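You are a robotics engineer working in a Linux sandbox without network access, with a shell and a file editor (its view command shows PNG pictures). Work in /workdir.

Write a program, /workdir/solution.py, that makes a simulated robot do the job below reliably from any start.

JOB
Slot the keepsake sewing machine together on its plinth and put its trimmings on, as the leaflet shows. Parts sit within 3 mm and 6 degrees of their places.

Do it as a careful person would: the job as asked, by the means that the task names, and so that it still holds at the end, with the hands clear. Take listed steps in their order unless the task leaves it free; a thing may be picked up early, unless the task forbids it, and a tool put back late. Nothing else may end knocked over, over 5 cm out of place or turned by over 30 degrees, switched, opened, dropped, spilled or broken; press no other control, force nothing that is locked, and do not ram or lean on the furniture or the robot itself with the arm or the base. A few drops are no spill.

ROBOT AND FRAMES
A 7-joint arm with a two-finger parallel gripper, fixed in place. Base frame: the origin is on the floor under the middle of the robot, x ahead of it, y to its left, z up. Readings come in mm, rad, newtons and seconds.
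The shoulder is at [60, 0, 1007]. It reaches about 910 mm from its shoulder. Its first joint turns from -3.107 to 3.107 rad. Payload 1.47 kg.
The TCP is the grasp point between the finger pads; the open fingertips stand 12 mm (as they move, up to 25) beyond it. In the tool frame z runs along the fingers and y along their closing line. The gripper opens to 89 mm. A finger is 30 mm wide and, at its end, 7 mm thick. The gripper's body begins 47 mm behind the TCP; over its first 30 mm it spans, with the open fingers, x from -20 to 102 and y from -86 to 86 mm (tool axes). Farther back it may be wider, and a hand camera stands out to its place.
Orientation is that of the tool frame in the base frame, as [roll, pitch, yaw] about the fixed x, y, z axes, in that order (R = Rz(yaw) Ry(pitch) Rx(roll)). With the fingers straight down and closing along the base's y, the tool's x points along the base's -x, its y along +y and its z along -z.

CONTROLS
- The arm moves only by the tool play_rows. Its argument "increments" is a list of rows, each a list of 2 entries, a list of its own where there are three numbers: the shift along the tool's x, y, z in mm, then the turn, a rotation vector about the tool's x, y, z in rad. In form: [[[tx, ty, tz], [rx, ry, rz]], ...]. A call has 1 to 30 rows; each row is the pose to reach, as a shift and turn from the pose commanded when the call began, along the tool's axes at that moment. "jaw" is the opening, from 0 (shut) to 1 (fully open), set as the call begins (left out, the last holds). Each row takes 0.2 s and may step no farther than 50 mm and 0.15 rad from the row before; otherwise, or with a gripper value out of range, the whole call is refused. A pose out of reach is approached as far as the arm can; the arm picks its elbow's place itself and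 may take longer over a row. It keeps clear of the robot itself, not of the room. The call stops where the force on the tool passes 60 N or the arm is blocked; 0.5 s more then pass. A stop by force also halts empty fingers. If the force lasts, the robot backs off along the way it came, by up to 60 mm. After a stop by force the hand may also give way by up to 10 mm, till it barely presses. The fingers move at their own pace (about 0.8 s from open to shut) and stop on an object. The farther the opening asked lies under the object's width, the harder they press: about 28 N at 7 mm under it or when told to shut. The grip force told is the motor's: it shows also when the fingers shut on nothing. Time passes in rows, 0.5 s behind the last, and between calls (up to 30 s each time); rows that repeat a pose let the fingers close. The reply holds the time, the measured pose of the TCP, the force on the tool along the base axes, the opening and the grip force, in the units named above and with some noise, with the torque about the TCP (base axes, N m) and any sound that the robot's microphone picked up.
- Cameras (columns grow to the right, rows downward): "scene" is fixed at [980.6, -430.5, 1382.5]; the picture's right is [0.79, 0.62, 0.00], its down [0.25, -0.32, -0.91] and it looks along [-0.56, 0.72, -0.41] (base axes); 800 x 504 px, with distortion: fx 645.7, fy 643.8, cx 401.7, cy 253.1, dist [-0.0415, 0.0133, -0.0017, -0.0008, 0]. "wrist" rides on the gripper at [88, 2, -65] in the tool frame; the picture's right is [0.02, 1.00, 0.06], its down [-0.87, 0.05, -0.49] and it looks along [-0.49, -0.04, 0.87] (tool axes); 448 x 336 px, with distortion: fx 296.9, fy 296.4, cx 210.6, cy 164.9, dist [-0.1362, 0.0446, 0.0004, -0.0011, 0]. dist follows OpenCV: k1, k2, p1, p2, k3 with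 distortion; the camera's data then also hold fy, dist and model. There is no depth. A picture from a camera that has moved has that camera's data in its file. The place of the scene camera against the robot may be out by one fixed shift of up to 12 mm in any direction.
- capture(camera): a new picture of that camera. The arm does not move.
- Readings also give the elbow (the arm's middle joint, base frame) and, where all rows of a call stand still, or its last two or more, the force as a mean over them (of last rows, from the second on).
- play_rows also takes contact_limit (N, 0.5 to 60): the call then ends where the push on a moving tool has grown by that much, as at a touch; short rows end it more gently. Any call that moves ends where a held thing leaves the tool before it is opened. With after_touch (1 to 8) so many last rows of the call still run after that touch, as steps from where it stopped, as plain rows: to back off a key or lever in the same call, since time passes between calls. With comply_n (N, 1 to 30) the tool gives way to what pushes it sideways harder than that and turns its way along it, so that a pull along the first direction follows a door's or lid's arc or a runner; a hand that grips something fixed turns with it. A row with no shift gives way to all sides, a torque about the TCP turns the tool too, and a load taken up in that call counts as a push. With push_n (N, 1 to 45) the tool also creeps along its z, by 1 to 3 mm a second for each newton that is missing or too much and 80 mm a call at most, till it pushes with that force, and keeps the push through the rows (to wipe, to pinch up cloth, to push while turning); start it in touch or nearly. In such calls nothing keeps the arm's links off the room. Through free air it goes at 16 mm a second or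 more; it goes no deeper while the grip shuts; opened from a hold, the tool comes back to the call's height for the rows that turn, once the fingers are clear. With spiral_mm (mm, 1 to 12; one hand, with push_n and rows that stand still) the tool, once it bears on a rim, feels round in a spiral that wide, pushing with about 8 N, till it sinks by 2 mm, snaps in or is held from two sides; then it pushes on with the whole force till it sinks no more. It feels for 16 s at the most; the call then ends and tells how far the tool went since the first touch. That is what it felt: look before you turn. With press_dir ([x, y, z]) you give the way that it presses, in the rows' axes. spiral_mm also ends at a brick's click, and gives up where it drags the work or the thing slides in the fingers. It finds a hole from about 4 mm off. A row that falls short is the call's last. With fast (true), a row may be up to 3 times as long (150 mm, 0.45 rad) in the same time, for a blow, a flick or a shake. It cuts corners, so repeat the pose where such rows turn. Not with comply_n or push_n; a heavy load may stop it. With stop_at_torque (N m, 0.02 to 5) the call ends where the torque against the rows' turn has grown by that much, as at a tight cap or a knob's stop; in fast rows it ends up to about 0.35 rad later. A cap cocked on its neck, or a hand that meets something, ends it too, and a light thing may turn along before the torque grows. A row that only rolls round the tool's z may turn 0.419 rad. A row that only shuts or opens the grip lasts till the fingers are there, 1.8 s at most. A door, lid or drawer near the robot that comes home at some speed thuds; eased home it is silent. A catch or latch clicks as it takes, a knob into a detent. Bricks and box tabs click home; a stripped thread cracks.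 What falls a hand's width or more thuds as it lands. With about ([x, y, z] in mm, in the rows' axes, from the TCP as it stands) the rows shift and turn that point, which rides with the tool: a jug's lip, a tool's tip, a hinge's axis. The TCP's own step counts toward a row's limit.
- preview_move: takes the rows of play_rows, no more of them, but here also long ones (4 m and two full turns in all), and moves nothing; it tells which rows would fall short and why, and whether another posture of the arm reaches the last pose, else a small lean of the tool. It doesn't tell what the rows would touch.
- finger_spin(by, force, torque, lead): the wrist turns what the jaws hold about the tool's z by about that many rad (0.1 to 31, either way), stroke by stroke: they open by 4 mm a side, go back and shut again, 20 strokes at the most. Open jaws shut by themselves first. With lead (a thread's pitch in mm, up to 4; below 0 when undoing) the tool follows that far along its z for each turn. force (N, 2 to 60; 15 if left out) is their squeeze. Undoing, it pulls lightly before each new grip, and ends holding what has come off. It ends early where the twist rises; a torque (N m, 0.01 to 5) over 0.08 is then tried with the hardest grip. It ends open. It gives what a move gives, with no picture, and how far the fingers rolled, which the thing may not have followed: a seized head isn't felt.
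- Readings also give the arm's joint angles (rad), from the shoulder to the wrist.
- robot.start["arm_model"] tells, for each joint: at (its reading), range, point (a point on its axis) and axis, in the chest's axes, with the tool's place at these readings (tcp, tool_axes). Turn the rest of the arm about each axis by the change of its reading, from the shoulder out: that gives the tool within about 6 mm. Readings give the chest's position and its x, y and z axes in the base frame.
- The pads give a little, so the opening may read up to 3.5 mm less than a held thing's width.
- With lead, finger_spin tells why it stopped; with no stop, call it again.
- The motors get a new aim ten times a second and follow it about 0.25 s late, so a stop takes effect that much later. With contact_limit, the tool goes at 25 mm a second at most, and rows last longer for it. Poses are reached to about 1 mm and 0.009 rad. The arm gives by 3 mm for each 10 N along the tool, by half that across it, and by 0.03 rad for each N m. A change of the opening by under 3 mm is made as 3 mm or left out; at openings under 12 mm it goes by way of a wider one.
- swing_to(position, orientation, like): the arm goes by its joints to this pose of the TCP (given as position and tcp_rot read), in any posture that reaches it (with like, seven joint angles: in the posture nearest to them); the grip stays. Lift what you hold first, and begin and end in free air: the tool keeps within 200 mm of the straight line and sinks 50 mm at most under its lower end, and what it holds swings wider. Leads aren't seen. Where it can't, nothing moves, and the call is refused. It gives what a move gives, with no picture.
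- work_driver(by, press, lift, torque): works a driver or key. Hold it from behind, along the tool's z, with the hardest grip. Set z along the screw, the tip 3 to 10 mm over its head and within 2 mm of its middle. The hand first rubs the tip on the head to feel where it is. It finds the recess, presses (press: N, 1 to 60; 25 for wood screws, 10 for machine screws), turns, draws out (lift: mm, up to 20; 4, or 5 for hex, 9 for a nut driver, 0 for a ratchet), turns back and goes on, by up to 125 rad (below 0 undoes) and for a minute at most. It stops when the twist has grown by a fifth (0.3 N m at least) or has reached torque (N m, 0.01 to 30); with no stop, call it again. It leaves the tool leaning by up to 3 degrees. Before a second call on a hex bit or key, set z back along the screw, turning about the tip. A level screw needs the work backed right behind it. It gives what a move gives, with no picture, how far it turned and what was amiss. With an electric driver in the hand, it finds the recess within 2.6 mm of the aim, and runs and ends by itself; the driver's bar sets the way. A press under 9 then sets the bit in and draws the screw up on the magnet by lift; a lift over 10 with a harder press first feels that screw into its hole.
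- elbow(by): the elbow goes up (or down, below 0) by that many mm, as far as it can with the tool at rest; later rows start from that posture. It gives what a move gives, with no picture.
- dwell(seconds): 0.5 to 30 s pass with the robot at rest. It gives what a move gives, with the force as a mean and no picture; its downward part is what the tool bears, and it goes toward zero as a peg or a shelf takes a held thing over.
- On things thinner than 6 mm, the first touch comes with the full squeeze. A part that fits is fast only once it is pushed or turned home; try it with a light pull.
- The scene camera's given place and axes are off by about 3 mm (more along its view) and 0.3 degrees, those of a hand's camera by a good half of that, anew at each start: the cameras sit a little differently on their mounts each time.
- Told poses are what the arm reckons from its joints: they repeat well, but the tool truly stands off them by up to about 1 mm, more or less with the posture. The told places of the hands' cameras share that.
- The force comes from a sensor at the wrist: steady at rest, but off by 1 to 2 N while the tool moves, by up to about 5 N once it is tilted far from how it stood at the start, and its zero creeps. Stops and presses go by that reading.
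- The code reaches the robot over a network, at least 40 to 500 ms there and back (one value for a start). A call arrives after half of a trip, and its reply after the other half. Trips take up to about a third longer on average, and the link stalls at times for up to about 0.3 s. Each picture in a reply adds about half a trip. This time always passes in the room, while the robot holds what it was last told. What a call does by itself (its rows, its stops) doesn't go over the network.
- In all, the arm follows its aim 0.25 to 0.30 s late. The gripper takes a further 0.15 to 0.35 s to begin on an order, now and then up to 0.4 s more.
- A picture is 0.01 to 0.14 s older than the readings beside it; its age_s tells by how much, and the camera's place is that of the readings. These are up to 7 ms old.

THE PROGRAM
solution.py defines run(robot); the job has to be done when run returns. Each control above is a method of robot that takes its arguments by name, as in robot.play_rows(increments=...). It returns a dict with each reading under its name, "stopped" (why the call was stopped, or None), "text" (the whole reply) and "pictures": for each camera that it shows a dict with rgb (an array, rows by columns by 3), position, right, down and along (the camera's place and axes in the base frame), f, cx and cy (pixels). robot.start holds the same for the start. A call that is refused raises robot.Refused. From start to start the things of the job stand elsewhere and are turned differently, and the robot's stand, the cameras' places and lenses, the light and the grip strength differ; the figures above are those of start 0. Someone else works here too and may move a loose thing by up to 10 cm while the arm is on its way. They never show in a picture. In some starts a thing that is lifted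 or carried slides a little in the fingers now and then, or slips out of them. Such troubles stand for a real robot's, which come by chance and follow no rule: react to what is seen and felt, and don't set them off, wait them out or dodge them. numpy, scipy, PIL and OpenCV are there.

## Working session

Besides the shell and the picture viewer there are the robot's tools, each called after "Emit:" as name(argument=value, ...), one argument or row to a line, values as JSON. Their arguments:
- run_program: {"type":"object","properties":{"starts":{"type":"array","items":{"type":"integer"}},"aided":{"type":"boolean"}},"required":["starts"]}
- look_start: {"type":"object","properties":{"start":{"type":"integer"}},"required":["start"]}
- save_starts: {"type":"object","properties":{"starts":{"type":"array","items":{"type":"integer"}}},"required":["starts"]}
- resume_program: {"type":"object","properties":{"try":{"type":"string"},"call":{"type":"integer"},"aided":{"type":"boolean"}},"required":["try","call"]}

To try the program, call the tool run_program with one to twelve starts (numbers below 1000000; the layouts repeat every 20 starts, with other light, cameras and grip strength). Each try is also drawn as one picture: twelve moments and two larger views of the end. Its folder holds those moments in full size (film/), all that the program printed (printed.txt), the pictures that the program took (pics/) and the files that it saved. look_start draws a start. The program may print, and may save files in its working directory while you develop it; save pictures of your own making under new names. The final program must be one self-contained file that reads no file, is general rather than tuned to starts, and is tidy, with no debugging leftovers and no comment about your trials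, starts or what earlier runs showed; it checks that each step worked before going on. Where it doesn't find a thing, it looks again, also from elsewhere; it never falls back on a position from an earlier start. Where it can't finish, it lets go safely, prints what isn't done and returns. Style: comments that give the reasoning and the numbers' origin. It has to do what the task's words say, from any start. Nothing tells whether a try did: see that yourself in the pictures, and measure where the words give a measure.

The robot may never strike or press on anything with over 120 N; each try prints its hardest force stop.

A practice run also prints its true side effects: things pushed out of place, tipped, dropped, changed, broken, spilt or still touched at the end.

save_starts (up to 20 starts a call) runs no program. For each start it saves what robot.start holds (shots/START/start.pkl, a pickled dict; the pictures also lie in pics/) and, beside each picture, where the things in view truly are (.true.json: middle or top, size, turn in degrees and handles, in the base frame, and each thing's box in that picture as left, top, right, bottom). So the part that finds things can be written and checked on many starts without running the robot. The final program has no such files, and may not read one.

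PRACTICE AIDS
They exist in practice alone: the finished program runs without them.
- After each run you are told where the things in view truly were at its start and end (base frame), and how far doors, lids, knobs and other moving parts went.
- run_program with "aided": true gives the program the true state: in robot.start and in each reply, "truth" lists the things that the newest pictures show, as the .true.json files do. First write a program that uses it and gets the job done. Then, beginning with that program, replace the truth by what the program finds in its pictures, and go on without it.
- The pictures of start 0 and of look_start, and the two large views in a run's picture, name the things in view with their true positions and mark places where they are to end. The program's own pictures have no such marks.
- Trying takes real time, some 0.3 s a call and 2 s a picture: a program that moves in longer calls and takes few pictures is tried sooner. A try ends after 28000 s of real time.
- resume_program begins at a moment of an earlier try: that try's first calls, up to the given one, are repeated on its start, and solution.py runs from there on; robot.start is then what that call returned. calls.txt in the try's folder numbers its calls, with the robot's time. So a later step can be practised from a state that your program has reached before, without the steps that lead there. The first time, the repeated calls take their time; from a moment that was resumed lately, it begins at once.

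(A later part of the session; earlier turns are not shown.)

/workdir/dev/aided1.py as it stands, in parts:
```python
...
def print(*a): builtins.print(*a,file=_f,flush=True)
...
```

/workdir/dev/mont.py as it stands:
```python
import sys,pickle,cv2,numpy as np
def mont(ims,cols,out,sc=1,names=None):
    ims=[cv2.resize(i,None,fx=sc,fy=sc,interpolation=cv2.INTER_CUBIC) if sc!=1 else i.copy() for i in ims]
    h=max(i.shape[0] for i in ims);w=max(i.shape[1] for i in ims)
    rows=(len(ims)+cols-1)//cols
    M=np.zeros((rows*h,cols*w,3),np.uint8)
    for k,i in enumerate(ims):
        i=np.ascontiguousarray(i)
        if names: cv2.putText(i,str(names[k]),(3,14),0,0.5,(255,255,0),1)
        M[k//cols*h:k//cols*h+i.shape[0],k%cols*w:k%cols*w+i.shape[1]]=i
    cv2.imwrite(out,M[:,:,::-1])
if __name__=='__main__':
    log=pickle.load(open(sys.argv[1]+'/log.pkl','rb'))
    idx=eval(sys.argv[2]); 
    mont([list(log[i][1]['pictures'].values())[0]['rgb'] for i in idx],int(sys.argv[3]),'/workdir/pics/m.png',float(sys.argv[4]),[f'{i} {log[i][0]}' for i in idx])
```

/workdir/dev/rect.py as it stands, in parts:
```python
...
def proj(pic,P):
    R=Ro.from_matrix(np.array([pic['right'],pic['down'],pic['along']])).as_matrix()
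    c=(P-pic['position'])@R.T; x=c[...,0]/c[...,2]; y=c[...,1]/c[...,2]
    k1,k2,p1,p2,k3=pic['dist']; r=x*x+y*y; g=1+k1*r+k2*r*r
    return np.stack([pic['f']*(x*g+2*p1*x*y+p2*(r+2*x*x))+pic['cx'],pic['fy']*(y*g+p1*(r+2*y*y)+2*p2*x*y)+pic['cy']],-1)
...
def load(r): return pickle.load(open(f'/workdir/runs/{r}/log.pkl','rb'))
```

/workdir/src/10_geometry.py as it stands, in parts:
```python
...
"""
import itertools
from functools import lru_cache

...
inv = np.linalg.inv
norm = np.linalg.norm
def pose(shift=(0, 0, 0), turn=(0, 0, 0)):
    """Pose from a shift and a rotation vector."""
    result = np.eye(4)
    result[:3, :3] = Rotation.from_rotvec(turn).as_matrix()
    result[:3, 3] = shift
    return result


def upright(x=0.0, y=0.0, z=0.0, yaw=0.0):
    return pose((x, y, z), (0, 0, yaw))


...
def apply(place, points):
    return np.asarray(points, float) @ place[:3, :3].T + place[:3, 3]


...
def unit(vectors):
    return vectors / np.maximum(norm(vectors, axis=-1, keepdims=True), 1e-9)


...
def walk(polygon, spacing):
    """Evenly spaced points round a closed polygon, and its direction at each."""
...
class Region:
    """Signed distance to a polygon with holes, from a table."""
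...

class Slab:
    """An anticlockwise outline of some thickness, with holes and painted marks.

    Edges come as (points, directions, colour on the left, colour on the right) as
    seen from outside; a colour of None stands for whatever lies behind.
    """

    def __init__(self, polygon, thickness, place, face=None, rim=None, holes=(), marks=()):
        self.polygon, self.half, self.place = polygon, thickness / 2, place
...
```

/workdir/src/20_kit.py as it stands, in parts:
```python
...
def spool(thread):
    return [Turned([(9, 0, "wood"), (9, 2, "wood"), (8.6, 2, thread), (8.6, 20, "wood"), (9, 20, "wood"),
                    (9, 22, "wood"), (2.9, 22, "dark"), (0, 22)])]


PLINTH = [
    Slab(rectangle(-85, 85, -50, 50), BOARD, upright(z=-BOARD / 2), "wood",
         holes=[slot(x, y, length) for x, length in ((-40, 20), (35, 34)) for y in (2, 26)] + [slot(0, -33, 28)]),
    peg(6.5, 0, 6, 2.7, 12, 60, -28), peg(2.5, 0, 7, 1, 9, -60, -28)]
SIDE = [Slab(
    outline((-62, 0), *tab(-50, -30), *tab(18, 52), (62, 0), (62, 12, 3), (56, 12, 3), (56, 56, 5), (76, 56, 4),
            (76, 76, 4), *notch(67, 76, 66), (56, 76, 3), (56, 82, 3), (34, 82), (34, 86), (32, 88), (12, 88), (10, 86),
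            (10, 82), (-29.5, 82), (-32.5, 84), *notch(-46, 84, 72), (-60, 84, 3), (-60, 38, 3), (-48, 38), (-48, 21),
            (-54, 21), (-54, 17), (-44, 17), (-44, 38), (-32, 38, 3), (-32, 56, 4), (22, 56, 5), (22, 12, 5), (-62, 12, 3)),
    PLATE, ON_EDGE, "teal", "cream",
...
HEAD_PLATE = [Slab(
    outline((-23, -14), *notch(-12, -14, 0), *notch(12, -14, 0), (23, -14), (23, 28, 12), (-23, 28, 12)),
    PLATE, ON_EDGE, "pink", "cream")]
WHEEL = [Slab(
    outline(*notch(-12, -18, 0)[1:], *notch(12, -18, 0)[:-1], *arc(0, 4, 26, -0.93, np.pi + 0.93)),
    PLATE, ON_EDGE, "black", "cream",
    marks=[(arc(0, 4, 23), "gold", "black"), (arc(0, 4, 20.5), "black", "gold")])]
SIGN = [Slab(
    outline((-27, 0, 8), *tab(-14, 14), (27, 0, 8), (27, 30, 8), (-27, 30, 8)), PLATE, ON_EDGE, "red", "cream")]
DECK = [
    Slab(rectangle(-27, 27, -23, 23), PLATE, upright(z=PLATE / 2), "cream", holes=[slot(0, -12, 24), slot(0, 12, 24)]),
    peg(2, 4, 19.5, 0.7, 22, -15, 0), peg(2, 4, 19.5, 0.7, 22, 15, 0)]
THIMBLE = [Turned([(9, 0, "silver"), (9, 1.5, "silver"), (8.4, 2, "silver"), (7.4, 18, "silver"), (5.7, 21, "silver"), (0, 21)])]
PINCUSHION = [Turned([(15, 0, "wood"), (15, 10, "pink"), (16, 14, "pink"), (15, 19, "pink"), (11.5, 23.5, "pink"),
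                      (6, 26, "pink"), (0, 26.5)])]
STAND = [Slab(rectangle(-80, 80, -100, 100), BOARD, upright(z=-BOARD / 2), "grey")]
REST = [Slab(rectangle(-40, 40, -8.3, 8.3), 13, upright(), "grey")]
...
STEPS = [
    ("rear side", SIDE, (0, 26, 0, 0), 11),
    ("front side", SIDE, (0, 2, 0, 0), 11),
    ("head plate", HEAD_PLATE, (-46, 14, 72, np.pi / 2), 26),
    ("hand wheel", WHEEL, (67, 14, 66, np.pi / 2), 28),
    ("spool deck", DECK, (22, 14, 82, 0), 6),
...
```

View /workdir/pics/m.png

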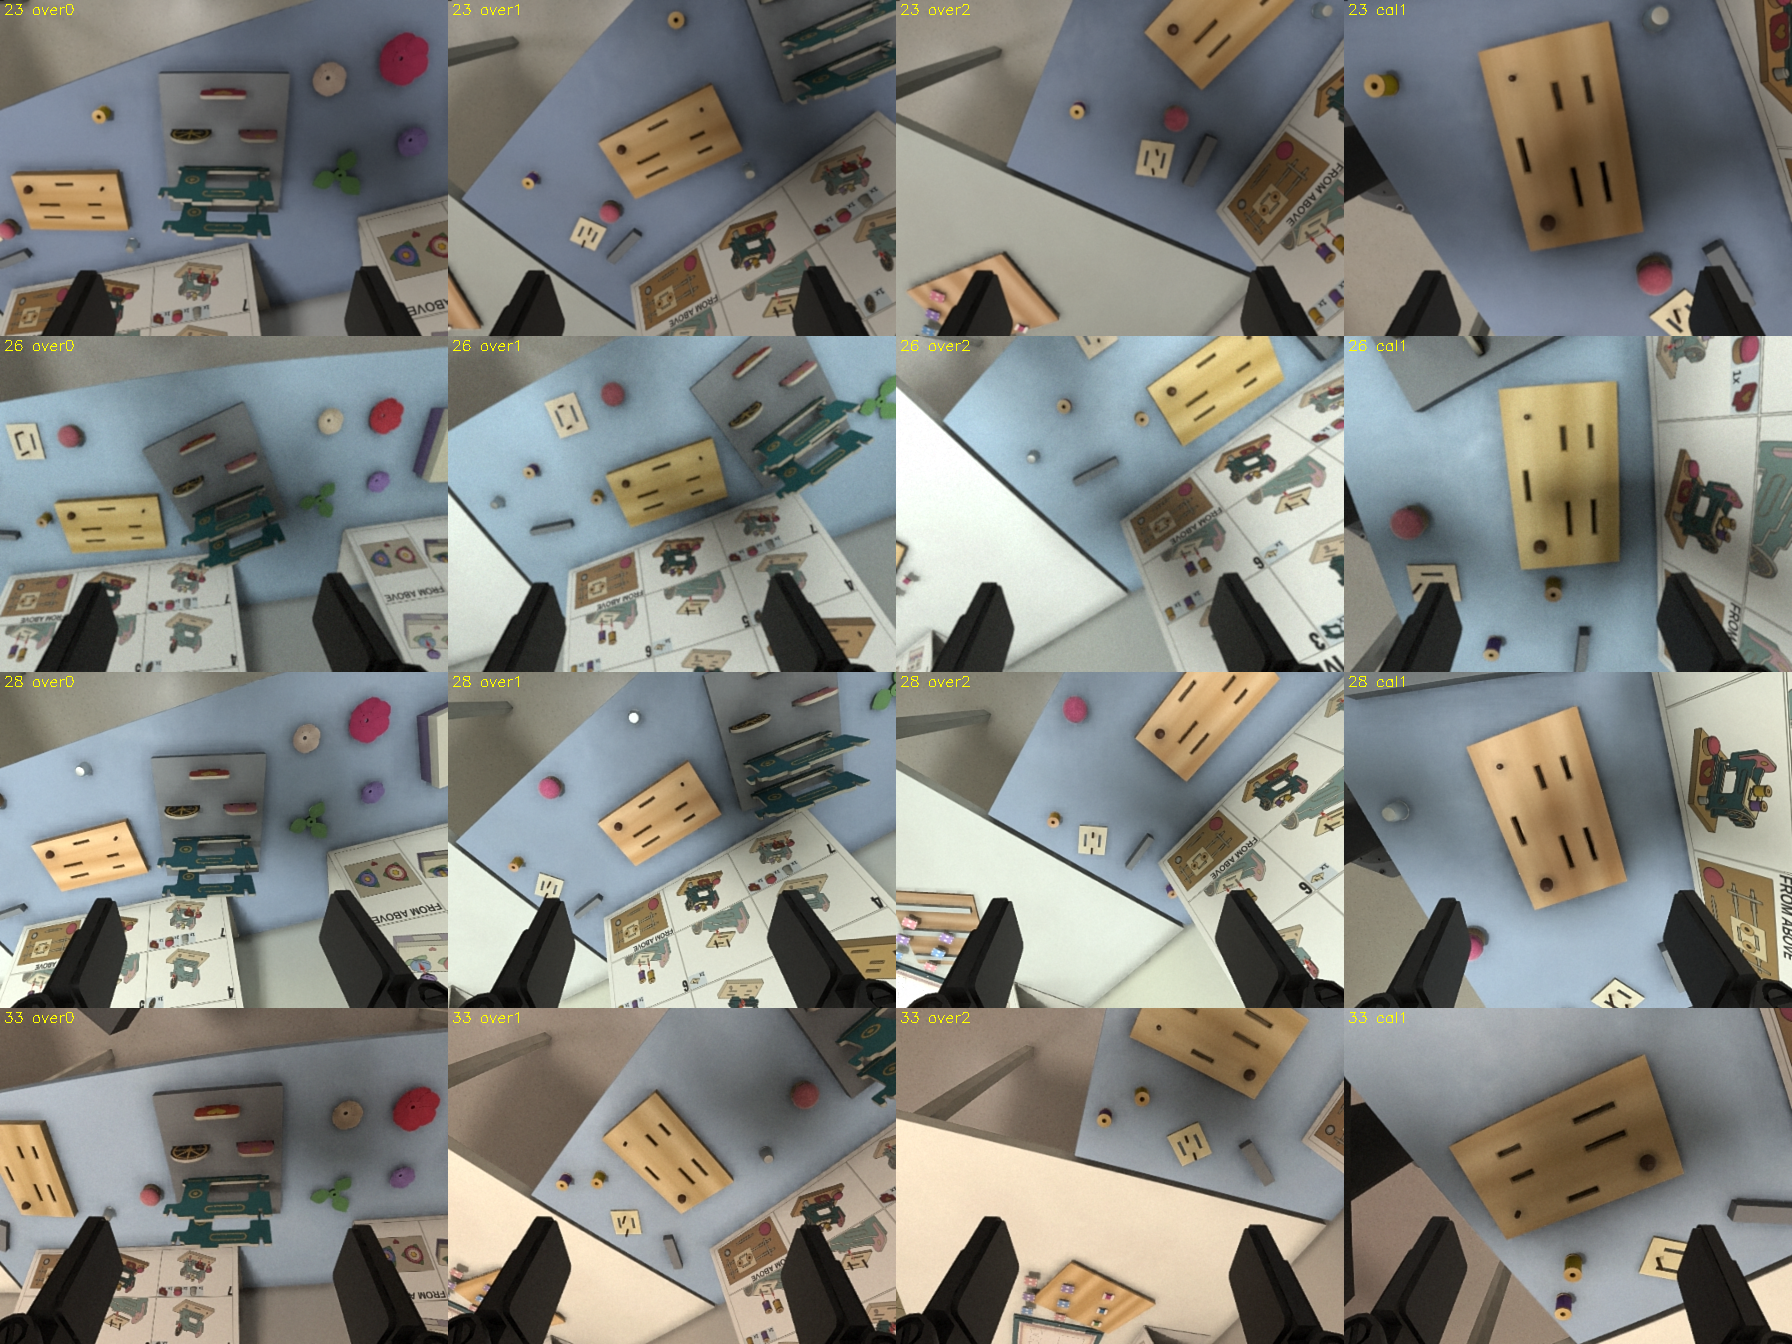

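```bash
cd /workdir && python - <<'E'
import pickle,sys
sys.path.insert(0,'dev')
from mont import mont
ims=[];names=[]
log=pickle.load(open(f'runs/009_start37/log.pkl','rb'))
for p in ('rear side','head plate','spool deck','purple spool','heart sign','thimble'):
    for k in ('look','pre','hover','done'):
        r=dict(log)[p+' '+k]
        ims.append(r['pictures']['wrist']['rgb']);names.append(f'{p} {k}')
mont(ims,4,'pics/m.png',1,names)
E
```

```text
(no output)
```

View /workdir/pics/m.png

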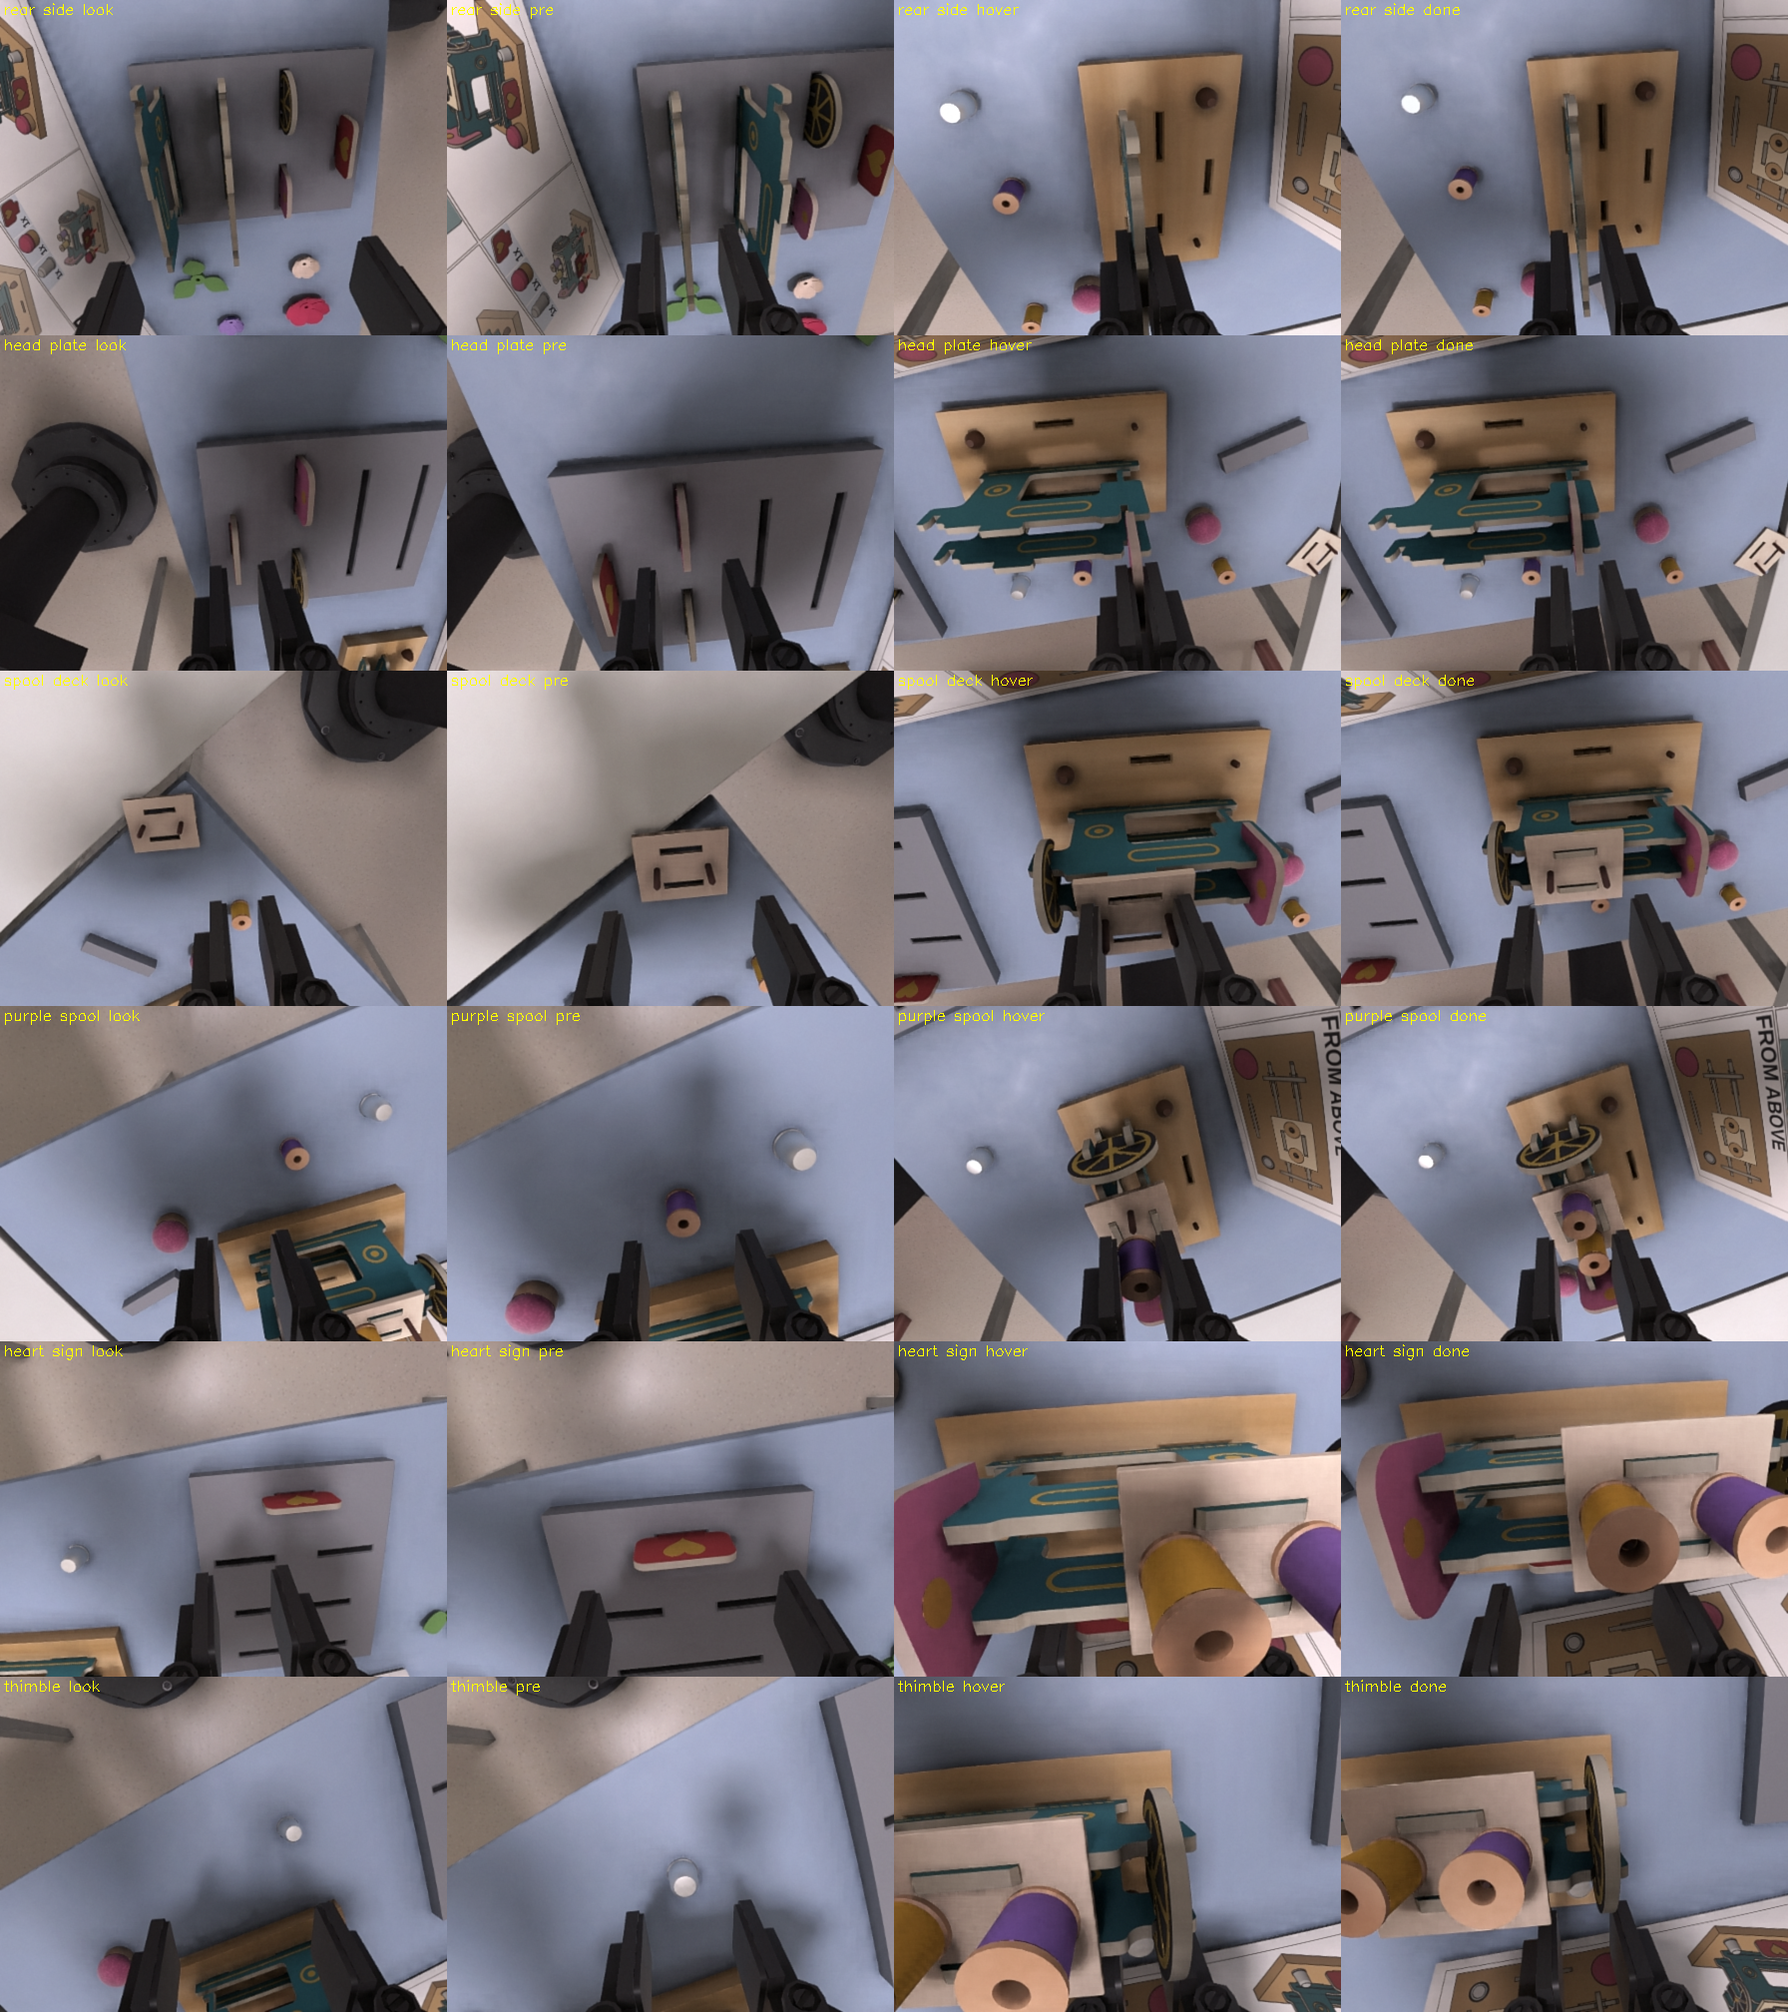

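```bash
cd /workdir
python - <<'E'
import re
p='src/10_geometry.py'; s=open(p).read()
a=s.index('class Slab:')
s=s[:a]+'''class Solid:
    """A shape in its own frame (`place` within its thing).

    `edges` yields what an eye sees as (points, directions, colour on the left, colour on the
    right), where None stands for whatever lies behind.
    """

    def __init__(self, place, low, high):
        self.place, self.low, self.high = place, np.array(low, float), np.array(high, float)
        self.corners = np.array(list(itertools.product(*zip(low, high))))

    def hides(self, points, eye, margin):
        """Which sight lines pass through the solid, grown by the margin."""
        lines = eye - points + 1e-9
        cuts = np.array([self.low - margin - points, self.high + margin - points]) / lines
        enter, leave = np.maximum(cuts.min(axis=0).max(axis=1), 0), np.minimum(cuts.max(axis=0).min(axis=1), 1)
        hidden = enter < leave
        if hidden.any():
            shares = np.linspace(enter[hidden], leave[hidden], 14)[1:-1, :, None]
            hidden[hidden] = self.distance(points[hidden] + shares * lines[hidden]).min(axis=0) < margin
        return hidden


class Slab(Solid):
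    """An anticlockwise outline of some thickness, with holes and painted marks."""

    def __init__(self, polygon, thickness, place, face=None, rim=None, holes=(), marks=()):
        self.polygon, self.half = polygon, thickness / 2
        super().__init__(place, (*polygon.min(axis=0), -self.half), (*polygon.max(axis=0), self.half))
        self.face, self.rim = face, rim or face
        self.marks = [(hole, "dark", face) for hole in holes] + list(marks)
        self.region = Region(polygon, holes)

    def distance(self, points):
        flat = self.region.distance(points[..., 0], points[..., 1])
        deep = np.abs(points[..., 2]) - self.half
        return np.where((flat > 0) & (deep > 0), np.hypot(flat, deep), np.maximum(flat, deep))

    @lru_cache(maxsize=None)
    def rings(self, spacing):
        return [walk(ring, spacing) for ring in [self.polygon] + [mark[0] for mark in self.marks]]

    def edges(self, eye, spacing):
        near = np.sign(eye[2]) or 1.0

        def on_face(points, along, side):
            return np.insert(points, 2, side * self.half, axis=1), np.insert(near * along, 2, 0, axis=1)

        (points, along), *marks = self.rings(spacing)
        rim_seen = np.sum((eye[:2] - points) * along[:, ::-1] * (1, -1), axis=1) > 0
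        yield *on_face(points[~rim_seen], along[~rim_seen], near), self.face, None
        yield *on_face(points[rim_seen], -along[rim_seen], near), self.rim, self.face if abs(eye[2]) > 2 * self.half else None
        yield *on_face(points[rim_seen], along[rim_seen], -near), self.rim, None
        if abs(eye[2]) > 0.15 * norm(eye):       # marks blur away at a grazing view
            for ring, (_, inner, outer) in zip(marks, self.marks):
                yield *on_face(*ring, near), inner, outer

    @lru_cache(maxsize=None)
    def skin(self, spacing):
        """Points all over the surface."""
        rim = np.vstack([walk(self.polygon, spacing)[0], self.polygon])
        levels = np.linspace(-self.half, self.half, int(2 * self.half / spacing) + 2)
        axes = [np.arange(a + spacing / 2, b, spacing) for a, b in zip(self.low[:2], self.high[:2])]
        face = np.array(list(itertools.product(*axes)))
        face = face[self.region.distance(*face.T) < 0]
        return np.vstack([np.insert(rim, 2, z, axis=1) for z in levels] + [np.insert(face, 2, z, axis=1) for z in levels[[0, -1]]])


class Turned(Solid):
    """A solid of revolution; its profile runs from the foot to the top as (radius, height, colour onward)."""

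    def __init__(self, profile, x=0.0, y=0.0):
        self.profile = np.array([row[:2] for row in profile], float)
        self.colours = [row[2] for row in profile[:-1]]
        radius, heights = self.profile[:, 0].max(), self.profile[:, 1]
        super().__init__(upright(x, y), (-radius, -radius, heights.min()), (radius, radius, heights.max()))
        self.region = Region(np.vstack([self.profile, self.profile[::-1] * (-1, 1)]))

    def distance(self, points):
        return self.region.distance(np.hypot(points[..., 0], points[..., 1]), points[..., 2])

    @staticmethod
    def around(radius, height, angle):
        return np.stack(np.broadcast_arrays(radius * np.cos(angle), radius * np.sin(angle), height), axis=-1)

    def edges(self, eye, spacing):
        reach, heading = np.hypot(*eye[:2]) + 1e-9, np.arctan2(eye[1], eye[0])
        steps = np.diff(self.profile, axis=0)
        normals = unit(steps)[:, ::-1] * (1, -1)
        offsets = normals[:, 1] * eye[2] - np.sum(normals * self.profile[:-1], axis=1)
        for i, colour in enumerate(self.colours):
            # A band faces the eye where normal_r * reach * cos(angle - heading) + offset > 0.
            if abs(offsets[i]) < abs(normals[i, 0]) * reach and norm(steps[i]) > spacing / 2:
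                shares = np.arange(spacing / 2, norm(steps[i]), spacing) / norm(steps[i])
                radii, heights = (self.profile[i] + shares[:, None] * steps[i]).T
                for way in (1, -1):
                    angle = np.full(len(shares), heading + way * np.arccos(-offsets[i] / (normals[i, 0] * reach)))
                    yield self.around(radii, heights, angle), way * self.around(*unit(steps[i]), angle), colour, None
            if i:
                angle = np.linspace(0, 2 * np.pi, max(8, int(2 * np.pi * self.profile[i, 0] / spacing)), endpoint=False)
                points, along = self.around(*self.profile[i], angle), self.around(1, 0, angle + np.pi / 2)
                below, above = (normals[k, 0] * reach * np.cos(angle - heading) + offsets[k] > 0 for k in (i - 1, i))
                yield points[above & ~below], along[above & ~below], colour, None
                yield points[below & ~above], -along[below & ~above], self.colours[i - 1], None
                if colour != self.colours[i - 1] or normals[i] @ normals[i - 1] < 0.6:
                    yield points[above & below], along[above & below], colour, self.colours[i - 1]

    @lru_cache(maxsize=None)
    def skin(self, spacing):
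        radii, heights = np.vstack([walk(self.profile, spacing)[0], self.profile]).T
        return np.vstack([self.around(radii, heights, angle) for angle in np.arange(0, 2 * np.pi, spacing / self.high[0])])


class Body:
    """A thing made of solids, with its pose (None while unknown) and the scale of its model."""

    def __init__(self, name, solids, place=None, scale=1.0):
        self.name, self.solids, self.pose, self.scale = name, solids, place, scale
        corners = np.vstack([apply(solid.place, solid.corners) for solid in solids])
        self.low, self.high = corners.min(axis=0), corners.max(axis=0)

    def at(self, place):
        twin = copy.copy(self)
        twin.pose = place
        return twin

    def point(self, model_points):
        return apply(self.pose, self.scale * np.asarray(model_points, float))

    def frame(self, x, y, z, yaw=0.0):
        return self.pose @ upright(x * self.scale, y * self.scale, z * self.scale, yaw)

    @property
    def middle(self):
        return self.point((self.low + self.high) / 2)

    @property
    def radius(self):
        return self.scale * norm(self.high - self.low) / 2

    def placed(self):
        """Each solid with the map from its own frame to the base frame."""
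        scaled = self.pose * (self.scale, self.scale, self.scale, 1)
        return [(solid, scaled @ solid.place) for solid in self.solids]

    def skin(self, spacing=3):
        return np.vstack([apply(place, solid.skin(spacing)) for solid, place in self.placed()])

    def distance(self, points):
        return self.scale * np.min([solid.distance(apply(inv(place), points)) for solid, place in self.placed()], axis=0)

    def hides(self, points, eye, margin):
        hidden = np.zeros(len(points), bool)
        near = norm(np.cross(unit(points - eye), self.middle - eye), axis=1) < self.radius + margin
        if near.any():
            for solid, place in self.placed():
                back = inv(place)
                hidden[near] |= solid.hides(apply(back, points[near]), apply(back, eye), margin)
        return hidden
'''
s=s.replace('import itertools\n','import copy\nimport itertools\n')
open(p,'w').write(s)
p='src/20_kit.py'; s=open(p).read()
s=s.replace('''    return [Turned([(9, 0, "wood"), (9, 2, "wood"), (8.6, 2, thread), (8.6, 20, "wood"), (9, 20, "wood"),
                    (9, 22, "wood"), (2.9, 22, "dark"), (0, 22)])]''','''    return [Turned([(0, 0, "dark"), (2.9, 0, "beech"), (9, 0, "beech"), (8.8, 2, thread), (8.8, 20, "beech"),
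                    (9, 22, "beech"), (2.9, 22, "dark"), (0, 22)])]''')
s=s.replace('''THIMBLE = [Turned([(9, 0, "silver"), (9, 1.5, "silver"), (8.4, 2, "silver"), (7.4, 18, "silver"), (5.7, 21, "silver"), (0, 21)])]''','''THIMBLE = [Turned([(0, 0, "dark"), (7.2, 0, "silver"), (9, 0, "silver"), (9, 1.5, "silver"), (8.4, 2.5, "silver"),
                   (7.4, 18, "silver"), (5.7, 21, "silver"), (0, 21)])]''')
s=s.replace('''PINCUSHION = [Turned([(15, 0, "wood"), (15, 10, "pink"), (16, 14, "pink"), (15, 19, "pink"), (11.5, 23.5, "pink"),
                      (6, 26, "pink"), (0, 26.5)])]''','''PINCUSHION = [Turned([(0, 0, "dark"), (3.3, 0, "beech"), (15, 0, "beech"), (15, 10, "plush"), (16, 14, "plush"),
                      (15, 19, "plush"), (11.5, 23.5, "plush"), (6, 26, "plush"), (0, 26.5)])]''')
open(p,'w').write(s)
E
cat > dev/lib.py <<'E'
"""exec the src files into one namespace for offline work"""
import pickle,glob,sys,time,json,os
sys.path.insert(0,'/workdir/dev')
from mont import mont
for _p in sorted(glob.glob('/workdir/src/*.py')): exec(compile(open(_p).read(),_p,'exec'))
np.set_printoptions(precision=2,suppress=True,linewidth=170)
RUNS=sorted(glob.glob('/workdir/runs/009_*'))+['/workdir/runs/008_start%d'%i for i in (20,24,29)]
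def load(r): return pickle.load(open(r+'/log.pkl','rb'))
MODELS={'plinth':PLINTH,'machine side':SIDE,'head plate':HEAD_PLATE,'hand wheel':WHEEL,'heart sign':SIGN,'spool deck':DECK,'yellow mini':STEPS[5][1],'purple mini':STEPS[6][1],'pincushion':PINCUSHION,'thimble':THIMBLE,'parts stand':STAND,'grey rest':REST}
def tb(t,name,solids,s,flip=0):
    b=Body(name,solids,None,s); b.pose=upright(*t['centre'],np.radians(t['yaw'])+flip)@pose(-(b.low+b.high)/2*s); b.tilt=t['tilt']; return b
def tscale(rep):
    g=lambda n:[t for t in rep['truth'] if n in t['name']]
    return (g('plinth')[0]['size'][0]+g('plinth')[0]['size'][1]+g('machine side')[0]['size'][0]+g('machine side')[0]['size'][2])/(270+138+99)
def tbodies(rep,s): return [tb(t,k,m,s) for t in rep['truth'] for k,m in MODELS.items() if k in t['name']]
E
cat > dev/col1.py <<'E'
from lib import *
from rect import proj
import collections
# colour of each material relative to the table, sampled 2 px inside the edges
out=collections.defaultdict(list)
for r in RUNS:
    log=load(r); s=tscale(log[0][1]); per=collections.defaultdict(list); tabs=[]
    for n,rep in log[1:]:
        if 'wrist' not in rep['pictures'] or not(n[:3] in('cal','ove') or n.endswith(('look','pre'))): continue
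        pic=rep['pictures']['wrist']; eye=np.array(pic['position']); L=np.log(cv2.GaussianBlur(pic['rgb'].astype(np.float32),(0,0),.8)+6)
        blue=(L[...,2]-L[...,0]); m=(blue>np.percentile(blue,85)-.08)&(L[...,2]>L[...,1])&(L[...,1]>4.2)
        if m.mean()<.1: continue
        tab=np.median(L[m],axis=0); tabs.append(tab)
        B=tbodies(rep,s)
        for b in B:
            for solid,pl in b.placed():
                for P,T,l,rr in solid.edges(apply(inv(pl),eye),4):
                    if not len(P): continue
                    P=apply(pl,P); T=T@pl[:3,:3].T
                    vis=~np.any([o.hides(P,eye,-.3) for o in B],axis=0)&((P-eye)@pic['along']>.7*norm(P-eye,axis=1))
                    uv=proj(pic,P); t=unit(proj(pic,P+.1*T)-uv); nn=t[:,::-1]*(1,-1)
                    for c,sg in((l,1),(rr,-1)):
                        if c is None: continue
                        q=np.rint(uv+sg*2.5*nn).astype(int); k=vis&(q[:,0]>=0)&(q[:,0]<448)&(q[:,1]>=0)&(q[:,1]<225)
                        per[c+(' '+b.name[:7] if c in('cream','beech') else '')].append(L[q[k,1],q[k,0]]-tab.mean())
    f=lambda v:np.stack([v[...,0]-v[...,1],v[...,2]-v[...,1],v.mean(-1)],-1)
    tab=f(np.median(tabs,axis=0))*[1,1,0]
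    g=np.median(f(np.vstack(per['grey'])),axis=0); w=np.median(f(np.vstack(per['wood'])),axis=0)
    print(r[-7:],'table',tab[:2],f(np.array(tabs)).std(0),'grey',g[:2],'table-grey',(tab-g)[:2],'wood-grey',(w-g)[:2])
    for c in per:
        v=f(np.vstack(per[c]))
        if len(v)>20: out[c].append(np.r_[np.median(v,axis=0)-tab,(np.median(v,axis=0)-g)[:2],np.median(v,axis=0)[:2],1.48*np.median(abs(v-np.median(v,axis=0)),axis=0)])
for c in out:
    v=np.array(out[c]); print('%-14s'%c,'relT',v[:,:3].mean(0),v[:,:3].std(0),'relG',v[:,3:5].mean(0),v[:,3:5].std(0),'raw sd',v[:,5:7].std(0),'within',v[:,7:].mean(0))
E
cd dev && time python col1.py
```

```text
start23 table [-0.09  0.13] [0.   0.01 0.11] grey [-0.03  0.02] table-grey [-0.06  0.11] wood-grey [ 0.24 -0.36]
start25 table [-0.03  0.03] [0.   0.   0.12] grey [ 0.05 -0.01] table-grey [-0.07  0.05] wood-grey [ 0.21 -0.27]
start26 table [-0.15  0.07] [0.   0.   0.12] grey [-0.09  0.03] table-grey [-0.06  0.04] wood-grey [ 0.2  -0.41]
start27 table [-0.04  0.21] [0.01 0.   0.08] grey [0.04 0.12] table-grey [-0.08  0.1 ] wood-grey [ 0.22 -0.21]
start28 table [-0.11  0.08] [0.   0.01 0.14] grey [-0.05  0.  ] table-grey [-0.06  0.08] wood-grey [ 0.23 -0.3 ]
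start30 table [-0.04  0.09] [0.   0.   0.14] grey [0.06 0.04] table-grey [-0.09  0.05] wood-grey [ 0.21 -0.37]
start31 table [-0.08  0.1 ] [0.   0.01 0.13] grey [-0.03  0.03] table-grey [-0.06  0.07] wood-grey [ 0.16 -0.29]
start32 table [-0.05  0.13] [0.01 0.01 0.11] grey [0.07 0.04] table-grey [-0.12  0.09] wood-grey [ 0.19 -0.27]
start33 table [-0.04  0.03] [0.01 0.01 0.14] grey [ 0.05 -0.06] table-grey [-0.1   0.09] wood-grey [ 0.15 -0.29]
start34 table [-0.13  0.05] [0.   0.01 0.16] grey [-0.05 -0.02] table-grey [-0.08  0.07] wood-grey [ 0.21 -0.28]
start37 table [-0.04  0.14] [0.   0.   0.08] grey [0.03 0.08] table-grey [-0.07  0.06] wood-grey [ 0.2  -0.33]
start41 table [-0.04  0.09] [0.01 0.01 0.17] grey [0.11 0.03] table-grey [-0.15  0.06] wood-grey [ 0.2  -0.44]
start20 table [-0.    0.02] [0.   0.   0.09] grey [ 0.09 -0.05] table-grey [-0.09  0.07] wood-grey [ 0.18 -0.28]
start24 table [-0.04  0.15] [0.01 0.01 0.13] grey [0.06 0.06] table-grey [-0.1   0.09] wood-grey [ 0.2  -0.24]/workdir/dev/col1.py:24: RuntimeWarning: invalid value encountered in cast
  q=np.rint(uv+sg*2.5*nn).astype(int); k=vis&(q[:,0]>=0)&(q[:,0]<448)&(q[:,1]>=0)&(q[:,1]<225)
numpy/_core/fromnumeric.py:3860: RuntimeWarning: Mean of empty slice.
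  return _methods._mean(a, axis=axis, dtype=dtype,
numpy/_core/_methods.py:144: RuntimeWarning: invalid value encountered in scalar divide
  ret = ret.dtype.type(ret / rcount)
Traceback (most recent call last):
  File "/workdir/dev/col1.py", line 27, in <module>
    tab=f(np.median(tabs,axis=0))*[1,1,0]
        ~^^^^^^^^^^^^^^^^^^^^^^^^
  File "/workdir/dev/col1.py", line 26, in <lambda>
    f=lambda v:np.stack([v[...,0]-v[...,1],v[...,2]-v[...,1],v.mean(-1)],-1)
                         ~^^^^^^^
IndexError: invalid index to scalar variable.

real	0m37.074s
user	0m36.804s
sys	0m0.376s
```

```bash
cd /workdir/dev && sed -i 's/&(L\[...,2\]>L\[...,1\])//' col1.py && time python col1.py 2>/dev/null | tail -24
```

```text
start20 table [-0.    0.02] [0.   0.   0.11] grey [ 0.09 -0.05] table-grey [-0.09  0.07] wood-grey [ 0.18 -0.28]
start24 table [-0.04  0.15] [0.01 0.01 0.13] grey [0.06 0.06] table-grey [-0.1   0.09] wood-grey [ 0.2  -0.24]
start29 table [-0.04 -0.05] [0.01 0.   0.11] grey [ 0.06 -0.12] table-grey [-0.1   0.07] wood-grey [ 0.18 -0.44]
wood           relT [ 0.28 -0.39 -0.23] [0.03 0.06 0.1 ] relG [ 0.2  -0.32] [0.02 0.07] raw sd [0.06 0.1 ] within [0.04 0.07 0.36]
dark           relT [ 0.34 -0.48 -0.78] [0.04 0.09 0.14] relG [ 0.25 -0.41] [0.03 0.1 ] raw sd [0.07 0.13] within [0.08 0.14 0.64]
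walnut         relT [ 0.31 -0.33 -0.55] [0.05 0.06 0.14] relG [ 0.23 -0.25] [0.04 0.06] raw sd [0.08 0.11] within [0.12 0.09 0.55]
teal           relT [-0.08 -0.16 -0.87] [0.04 0.03 0.09] relG [-0.17 -0.09] [0.04 0.02] raw sd [0.06 0.06] within [0.25 0.08 0.32]
cream machine  relT [ 0.12 -0.18 -0.45] [0.02 0.02 0.13] relG [ 0.03 -0.11] [0.02 0.02] raw sd [0.05 0.05] within [0.06 0.05 0.37]
gold           relT [ 0.01 -0.24 -0.89] [0.03 0.03 0.08] relG [-0.07 -0.16] [0.03 0.02] raw sd [0.06 0.05] within [0.24 0.13 0.32]
pink           relT [ 0.42 -0.1  -0.76] [0.09 0.07 0.13] relG [ 0.34 -0.02] [0.1  0.06] raw sd [0.11 0.08] within [0.15 0.09 0.34]
cream head pl  relT [ 0.18 -0.18 -0.44] [0.04 0.03 0.11] relG [ 0.1  -0.11] [0.03 0.03] raw sd [0.06 0.07] within [0.04 0.04 0.34]
black          relT [ 0.21 -0.32 -1.03] [0.06 0.08 0.26] relG [ 0.13 -0.24] [0.05 0.09] raw sd [0.08 0.11] within [0.08 0.19 0.58]
cream hand wh  relT [ 0.16 -0.2  -0.34] [0.03 0.04 0.13] relG [ 0.07 -0.12] [0.02 0.04] raw sd [0.06 0.07] within [0.03 0.05 0.33]
red            relT [ 0.68 -0.18 -1.04] [0.11 0.11 0.14] relG [ 0.59 -0.11] [0.11 0.11] raw sd [0.13 0.15] within [0.33 0.09 0.37]
cream heart s  relT [ 0.19 -0.2  -0.35] [0.04 0.03 0.12] relG [ 0.1  -0.12] [0.03 0.02] raw sd [0.07 0.07] within [0.05 0.03 0.3 ]
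cream spool d  relT [ 0.16 -0.24  0.1 ] [0.04 0.04 0.09] relG [ 0.07 -0.17] [0.04 0.03] raw sd [0.05 0.07] within [0.05 0.05 0.28]
beech yellow   relT [ 0.28 -0.44 -0.24] [0.03 0.1  0.11] relG [ 0.2  -0.37] [0.02 0.09] raw sd [0.05 0.12] within [0.06 0.17 0.36]
yellow         relT [ 0.28 -0.62 -0.59] [0.03 0.15 0.16] relG [ 0.19 -0.55] [0.03 0.15] raw sd [0.06 0.16] within [0.04 0.47 0.43]
beech purple   relT [ 0.27 -0.3  -0.19] [0.03 0.07 0.2 ] relG [ 0.19 -0.23] [0.02 0.07] raw sd [0.06 0.1 ] within [0.07 0.24 0.36]
purple         relT [ 0.3   0.07 -0.62] [0.05 0.07 0.15] relG [0.22 0.14] [0.04 0.08] raw sd [0.07 0.1 ] within [0.1  0.36 0.41]
beech pincush  relT [ 0.22 -0.11 -0.75] [0.06 0.04 0.17] relG [ 0.13 -0.03] [0.07 0.04] raw sd [0.06 0.08] within [0.16 0.12 0.31]
plush          relT [ 0.59  0.03 -0.48] [0.06 0.06 0.11] relG [0.5 0.1] [0.06 0.06] raw sd [0.07 0.08] within [0.12 0.05 0.3 ]
silver         relT [ 0.07 -0.08 -0.12] [0.02 0.04 0.07] relG [-0.02 -0.01] [0.02 0.02] raw sd [0.05 0.05] within [0.06 0.06 0.3 ]
grey           relT [ 0.09 -0.07 -0.44] [0.02 0.02 0.09] relG [0. 0.] [0. 0.] raw sd [0.06 0.06] within [0.03 0.03 0.33]
real	0m40.483s
user	0m40.146s
sys	0m0.408s
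```

```bash
cd /workdir/dev && cat > col2.py <<'E'
from lib import *
ims=[]
for r,n in (('009_start26','over1'),('009_start33','over1'),('009_start25','over1'),('008_start29','over1'),('009_start26','thimble pre'),('009_start33','end'),('009_start25','rear side look'),('009_start34','heart sign look')):
    pic=dict(load('/workdir/runs/'+r))[n]['pictures']['wrist']; L=np.log(cv2.GaussianBlur(pic['rgb'].astype(np.float32),(0,0),.8)+6)
    blue=(L[...,2]-L[...,0]); m=(blue>np.percentile(blue,85)-.08)&(L[...,1]>4.2); tab=np.median(L[m],axis=0)
    D=L-tab; D-=D.mean(-1,keepdims=True)
    ims+=[pic['rgb'],np.clip(128+127*np.tanh(D*5),0,255).astype(np.uint8)]
    print(r,np.exp(tab),D[m].std(0))
mont(ims,4,'../pics/m.png')
E
python col2.py
```

```text
009_start26 [146.14 170.27 182.92] [0.05 0.03 0.02]
009_start33 [135.01 140.61 144.8 ] [0.01 0.01 0.01]
009_start25 [154.06 159.5  165.41] [0.04 0.02 0.02]
008_start29 [157.97 164.88 156.78] [0.05 0.03 0.02]
009_start26 [124.41 145.45 155.8 ] [0.01 0.   0.01]
009_start33 [132.3  138.03 142.33] [0.01 0.   0.01]
009_start25 [127.43 132.58 138.22] [0.02 0.02 0.01]
009_start34 [152.7  172.03 180.23] [0.01 0.   0.01]
```

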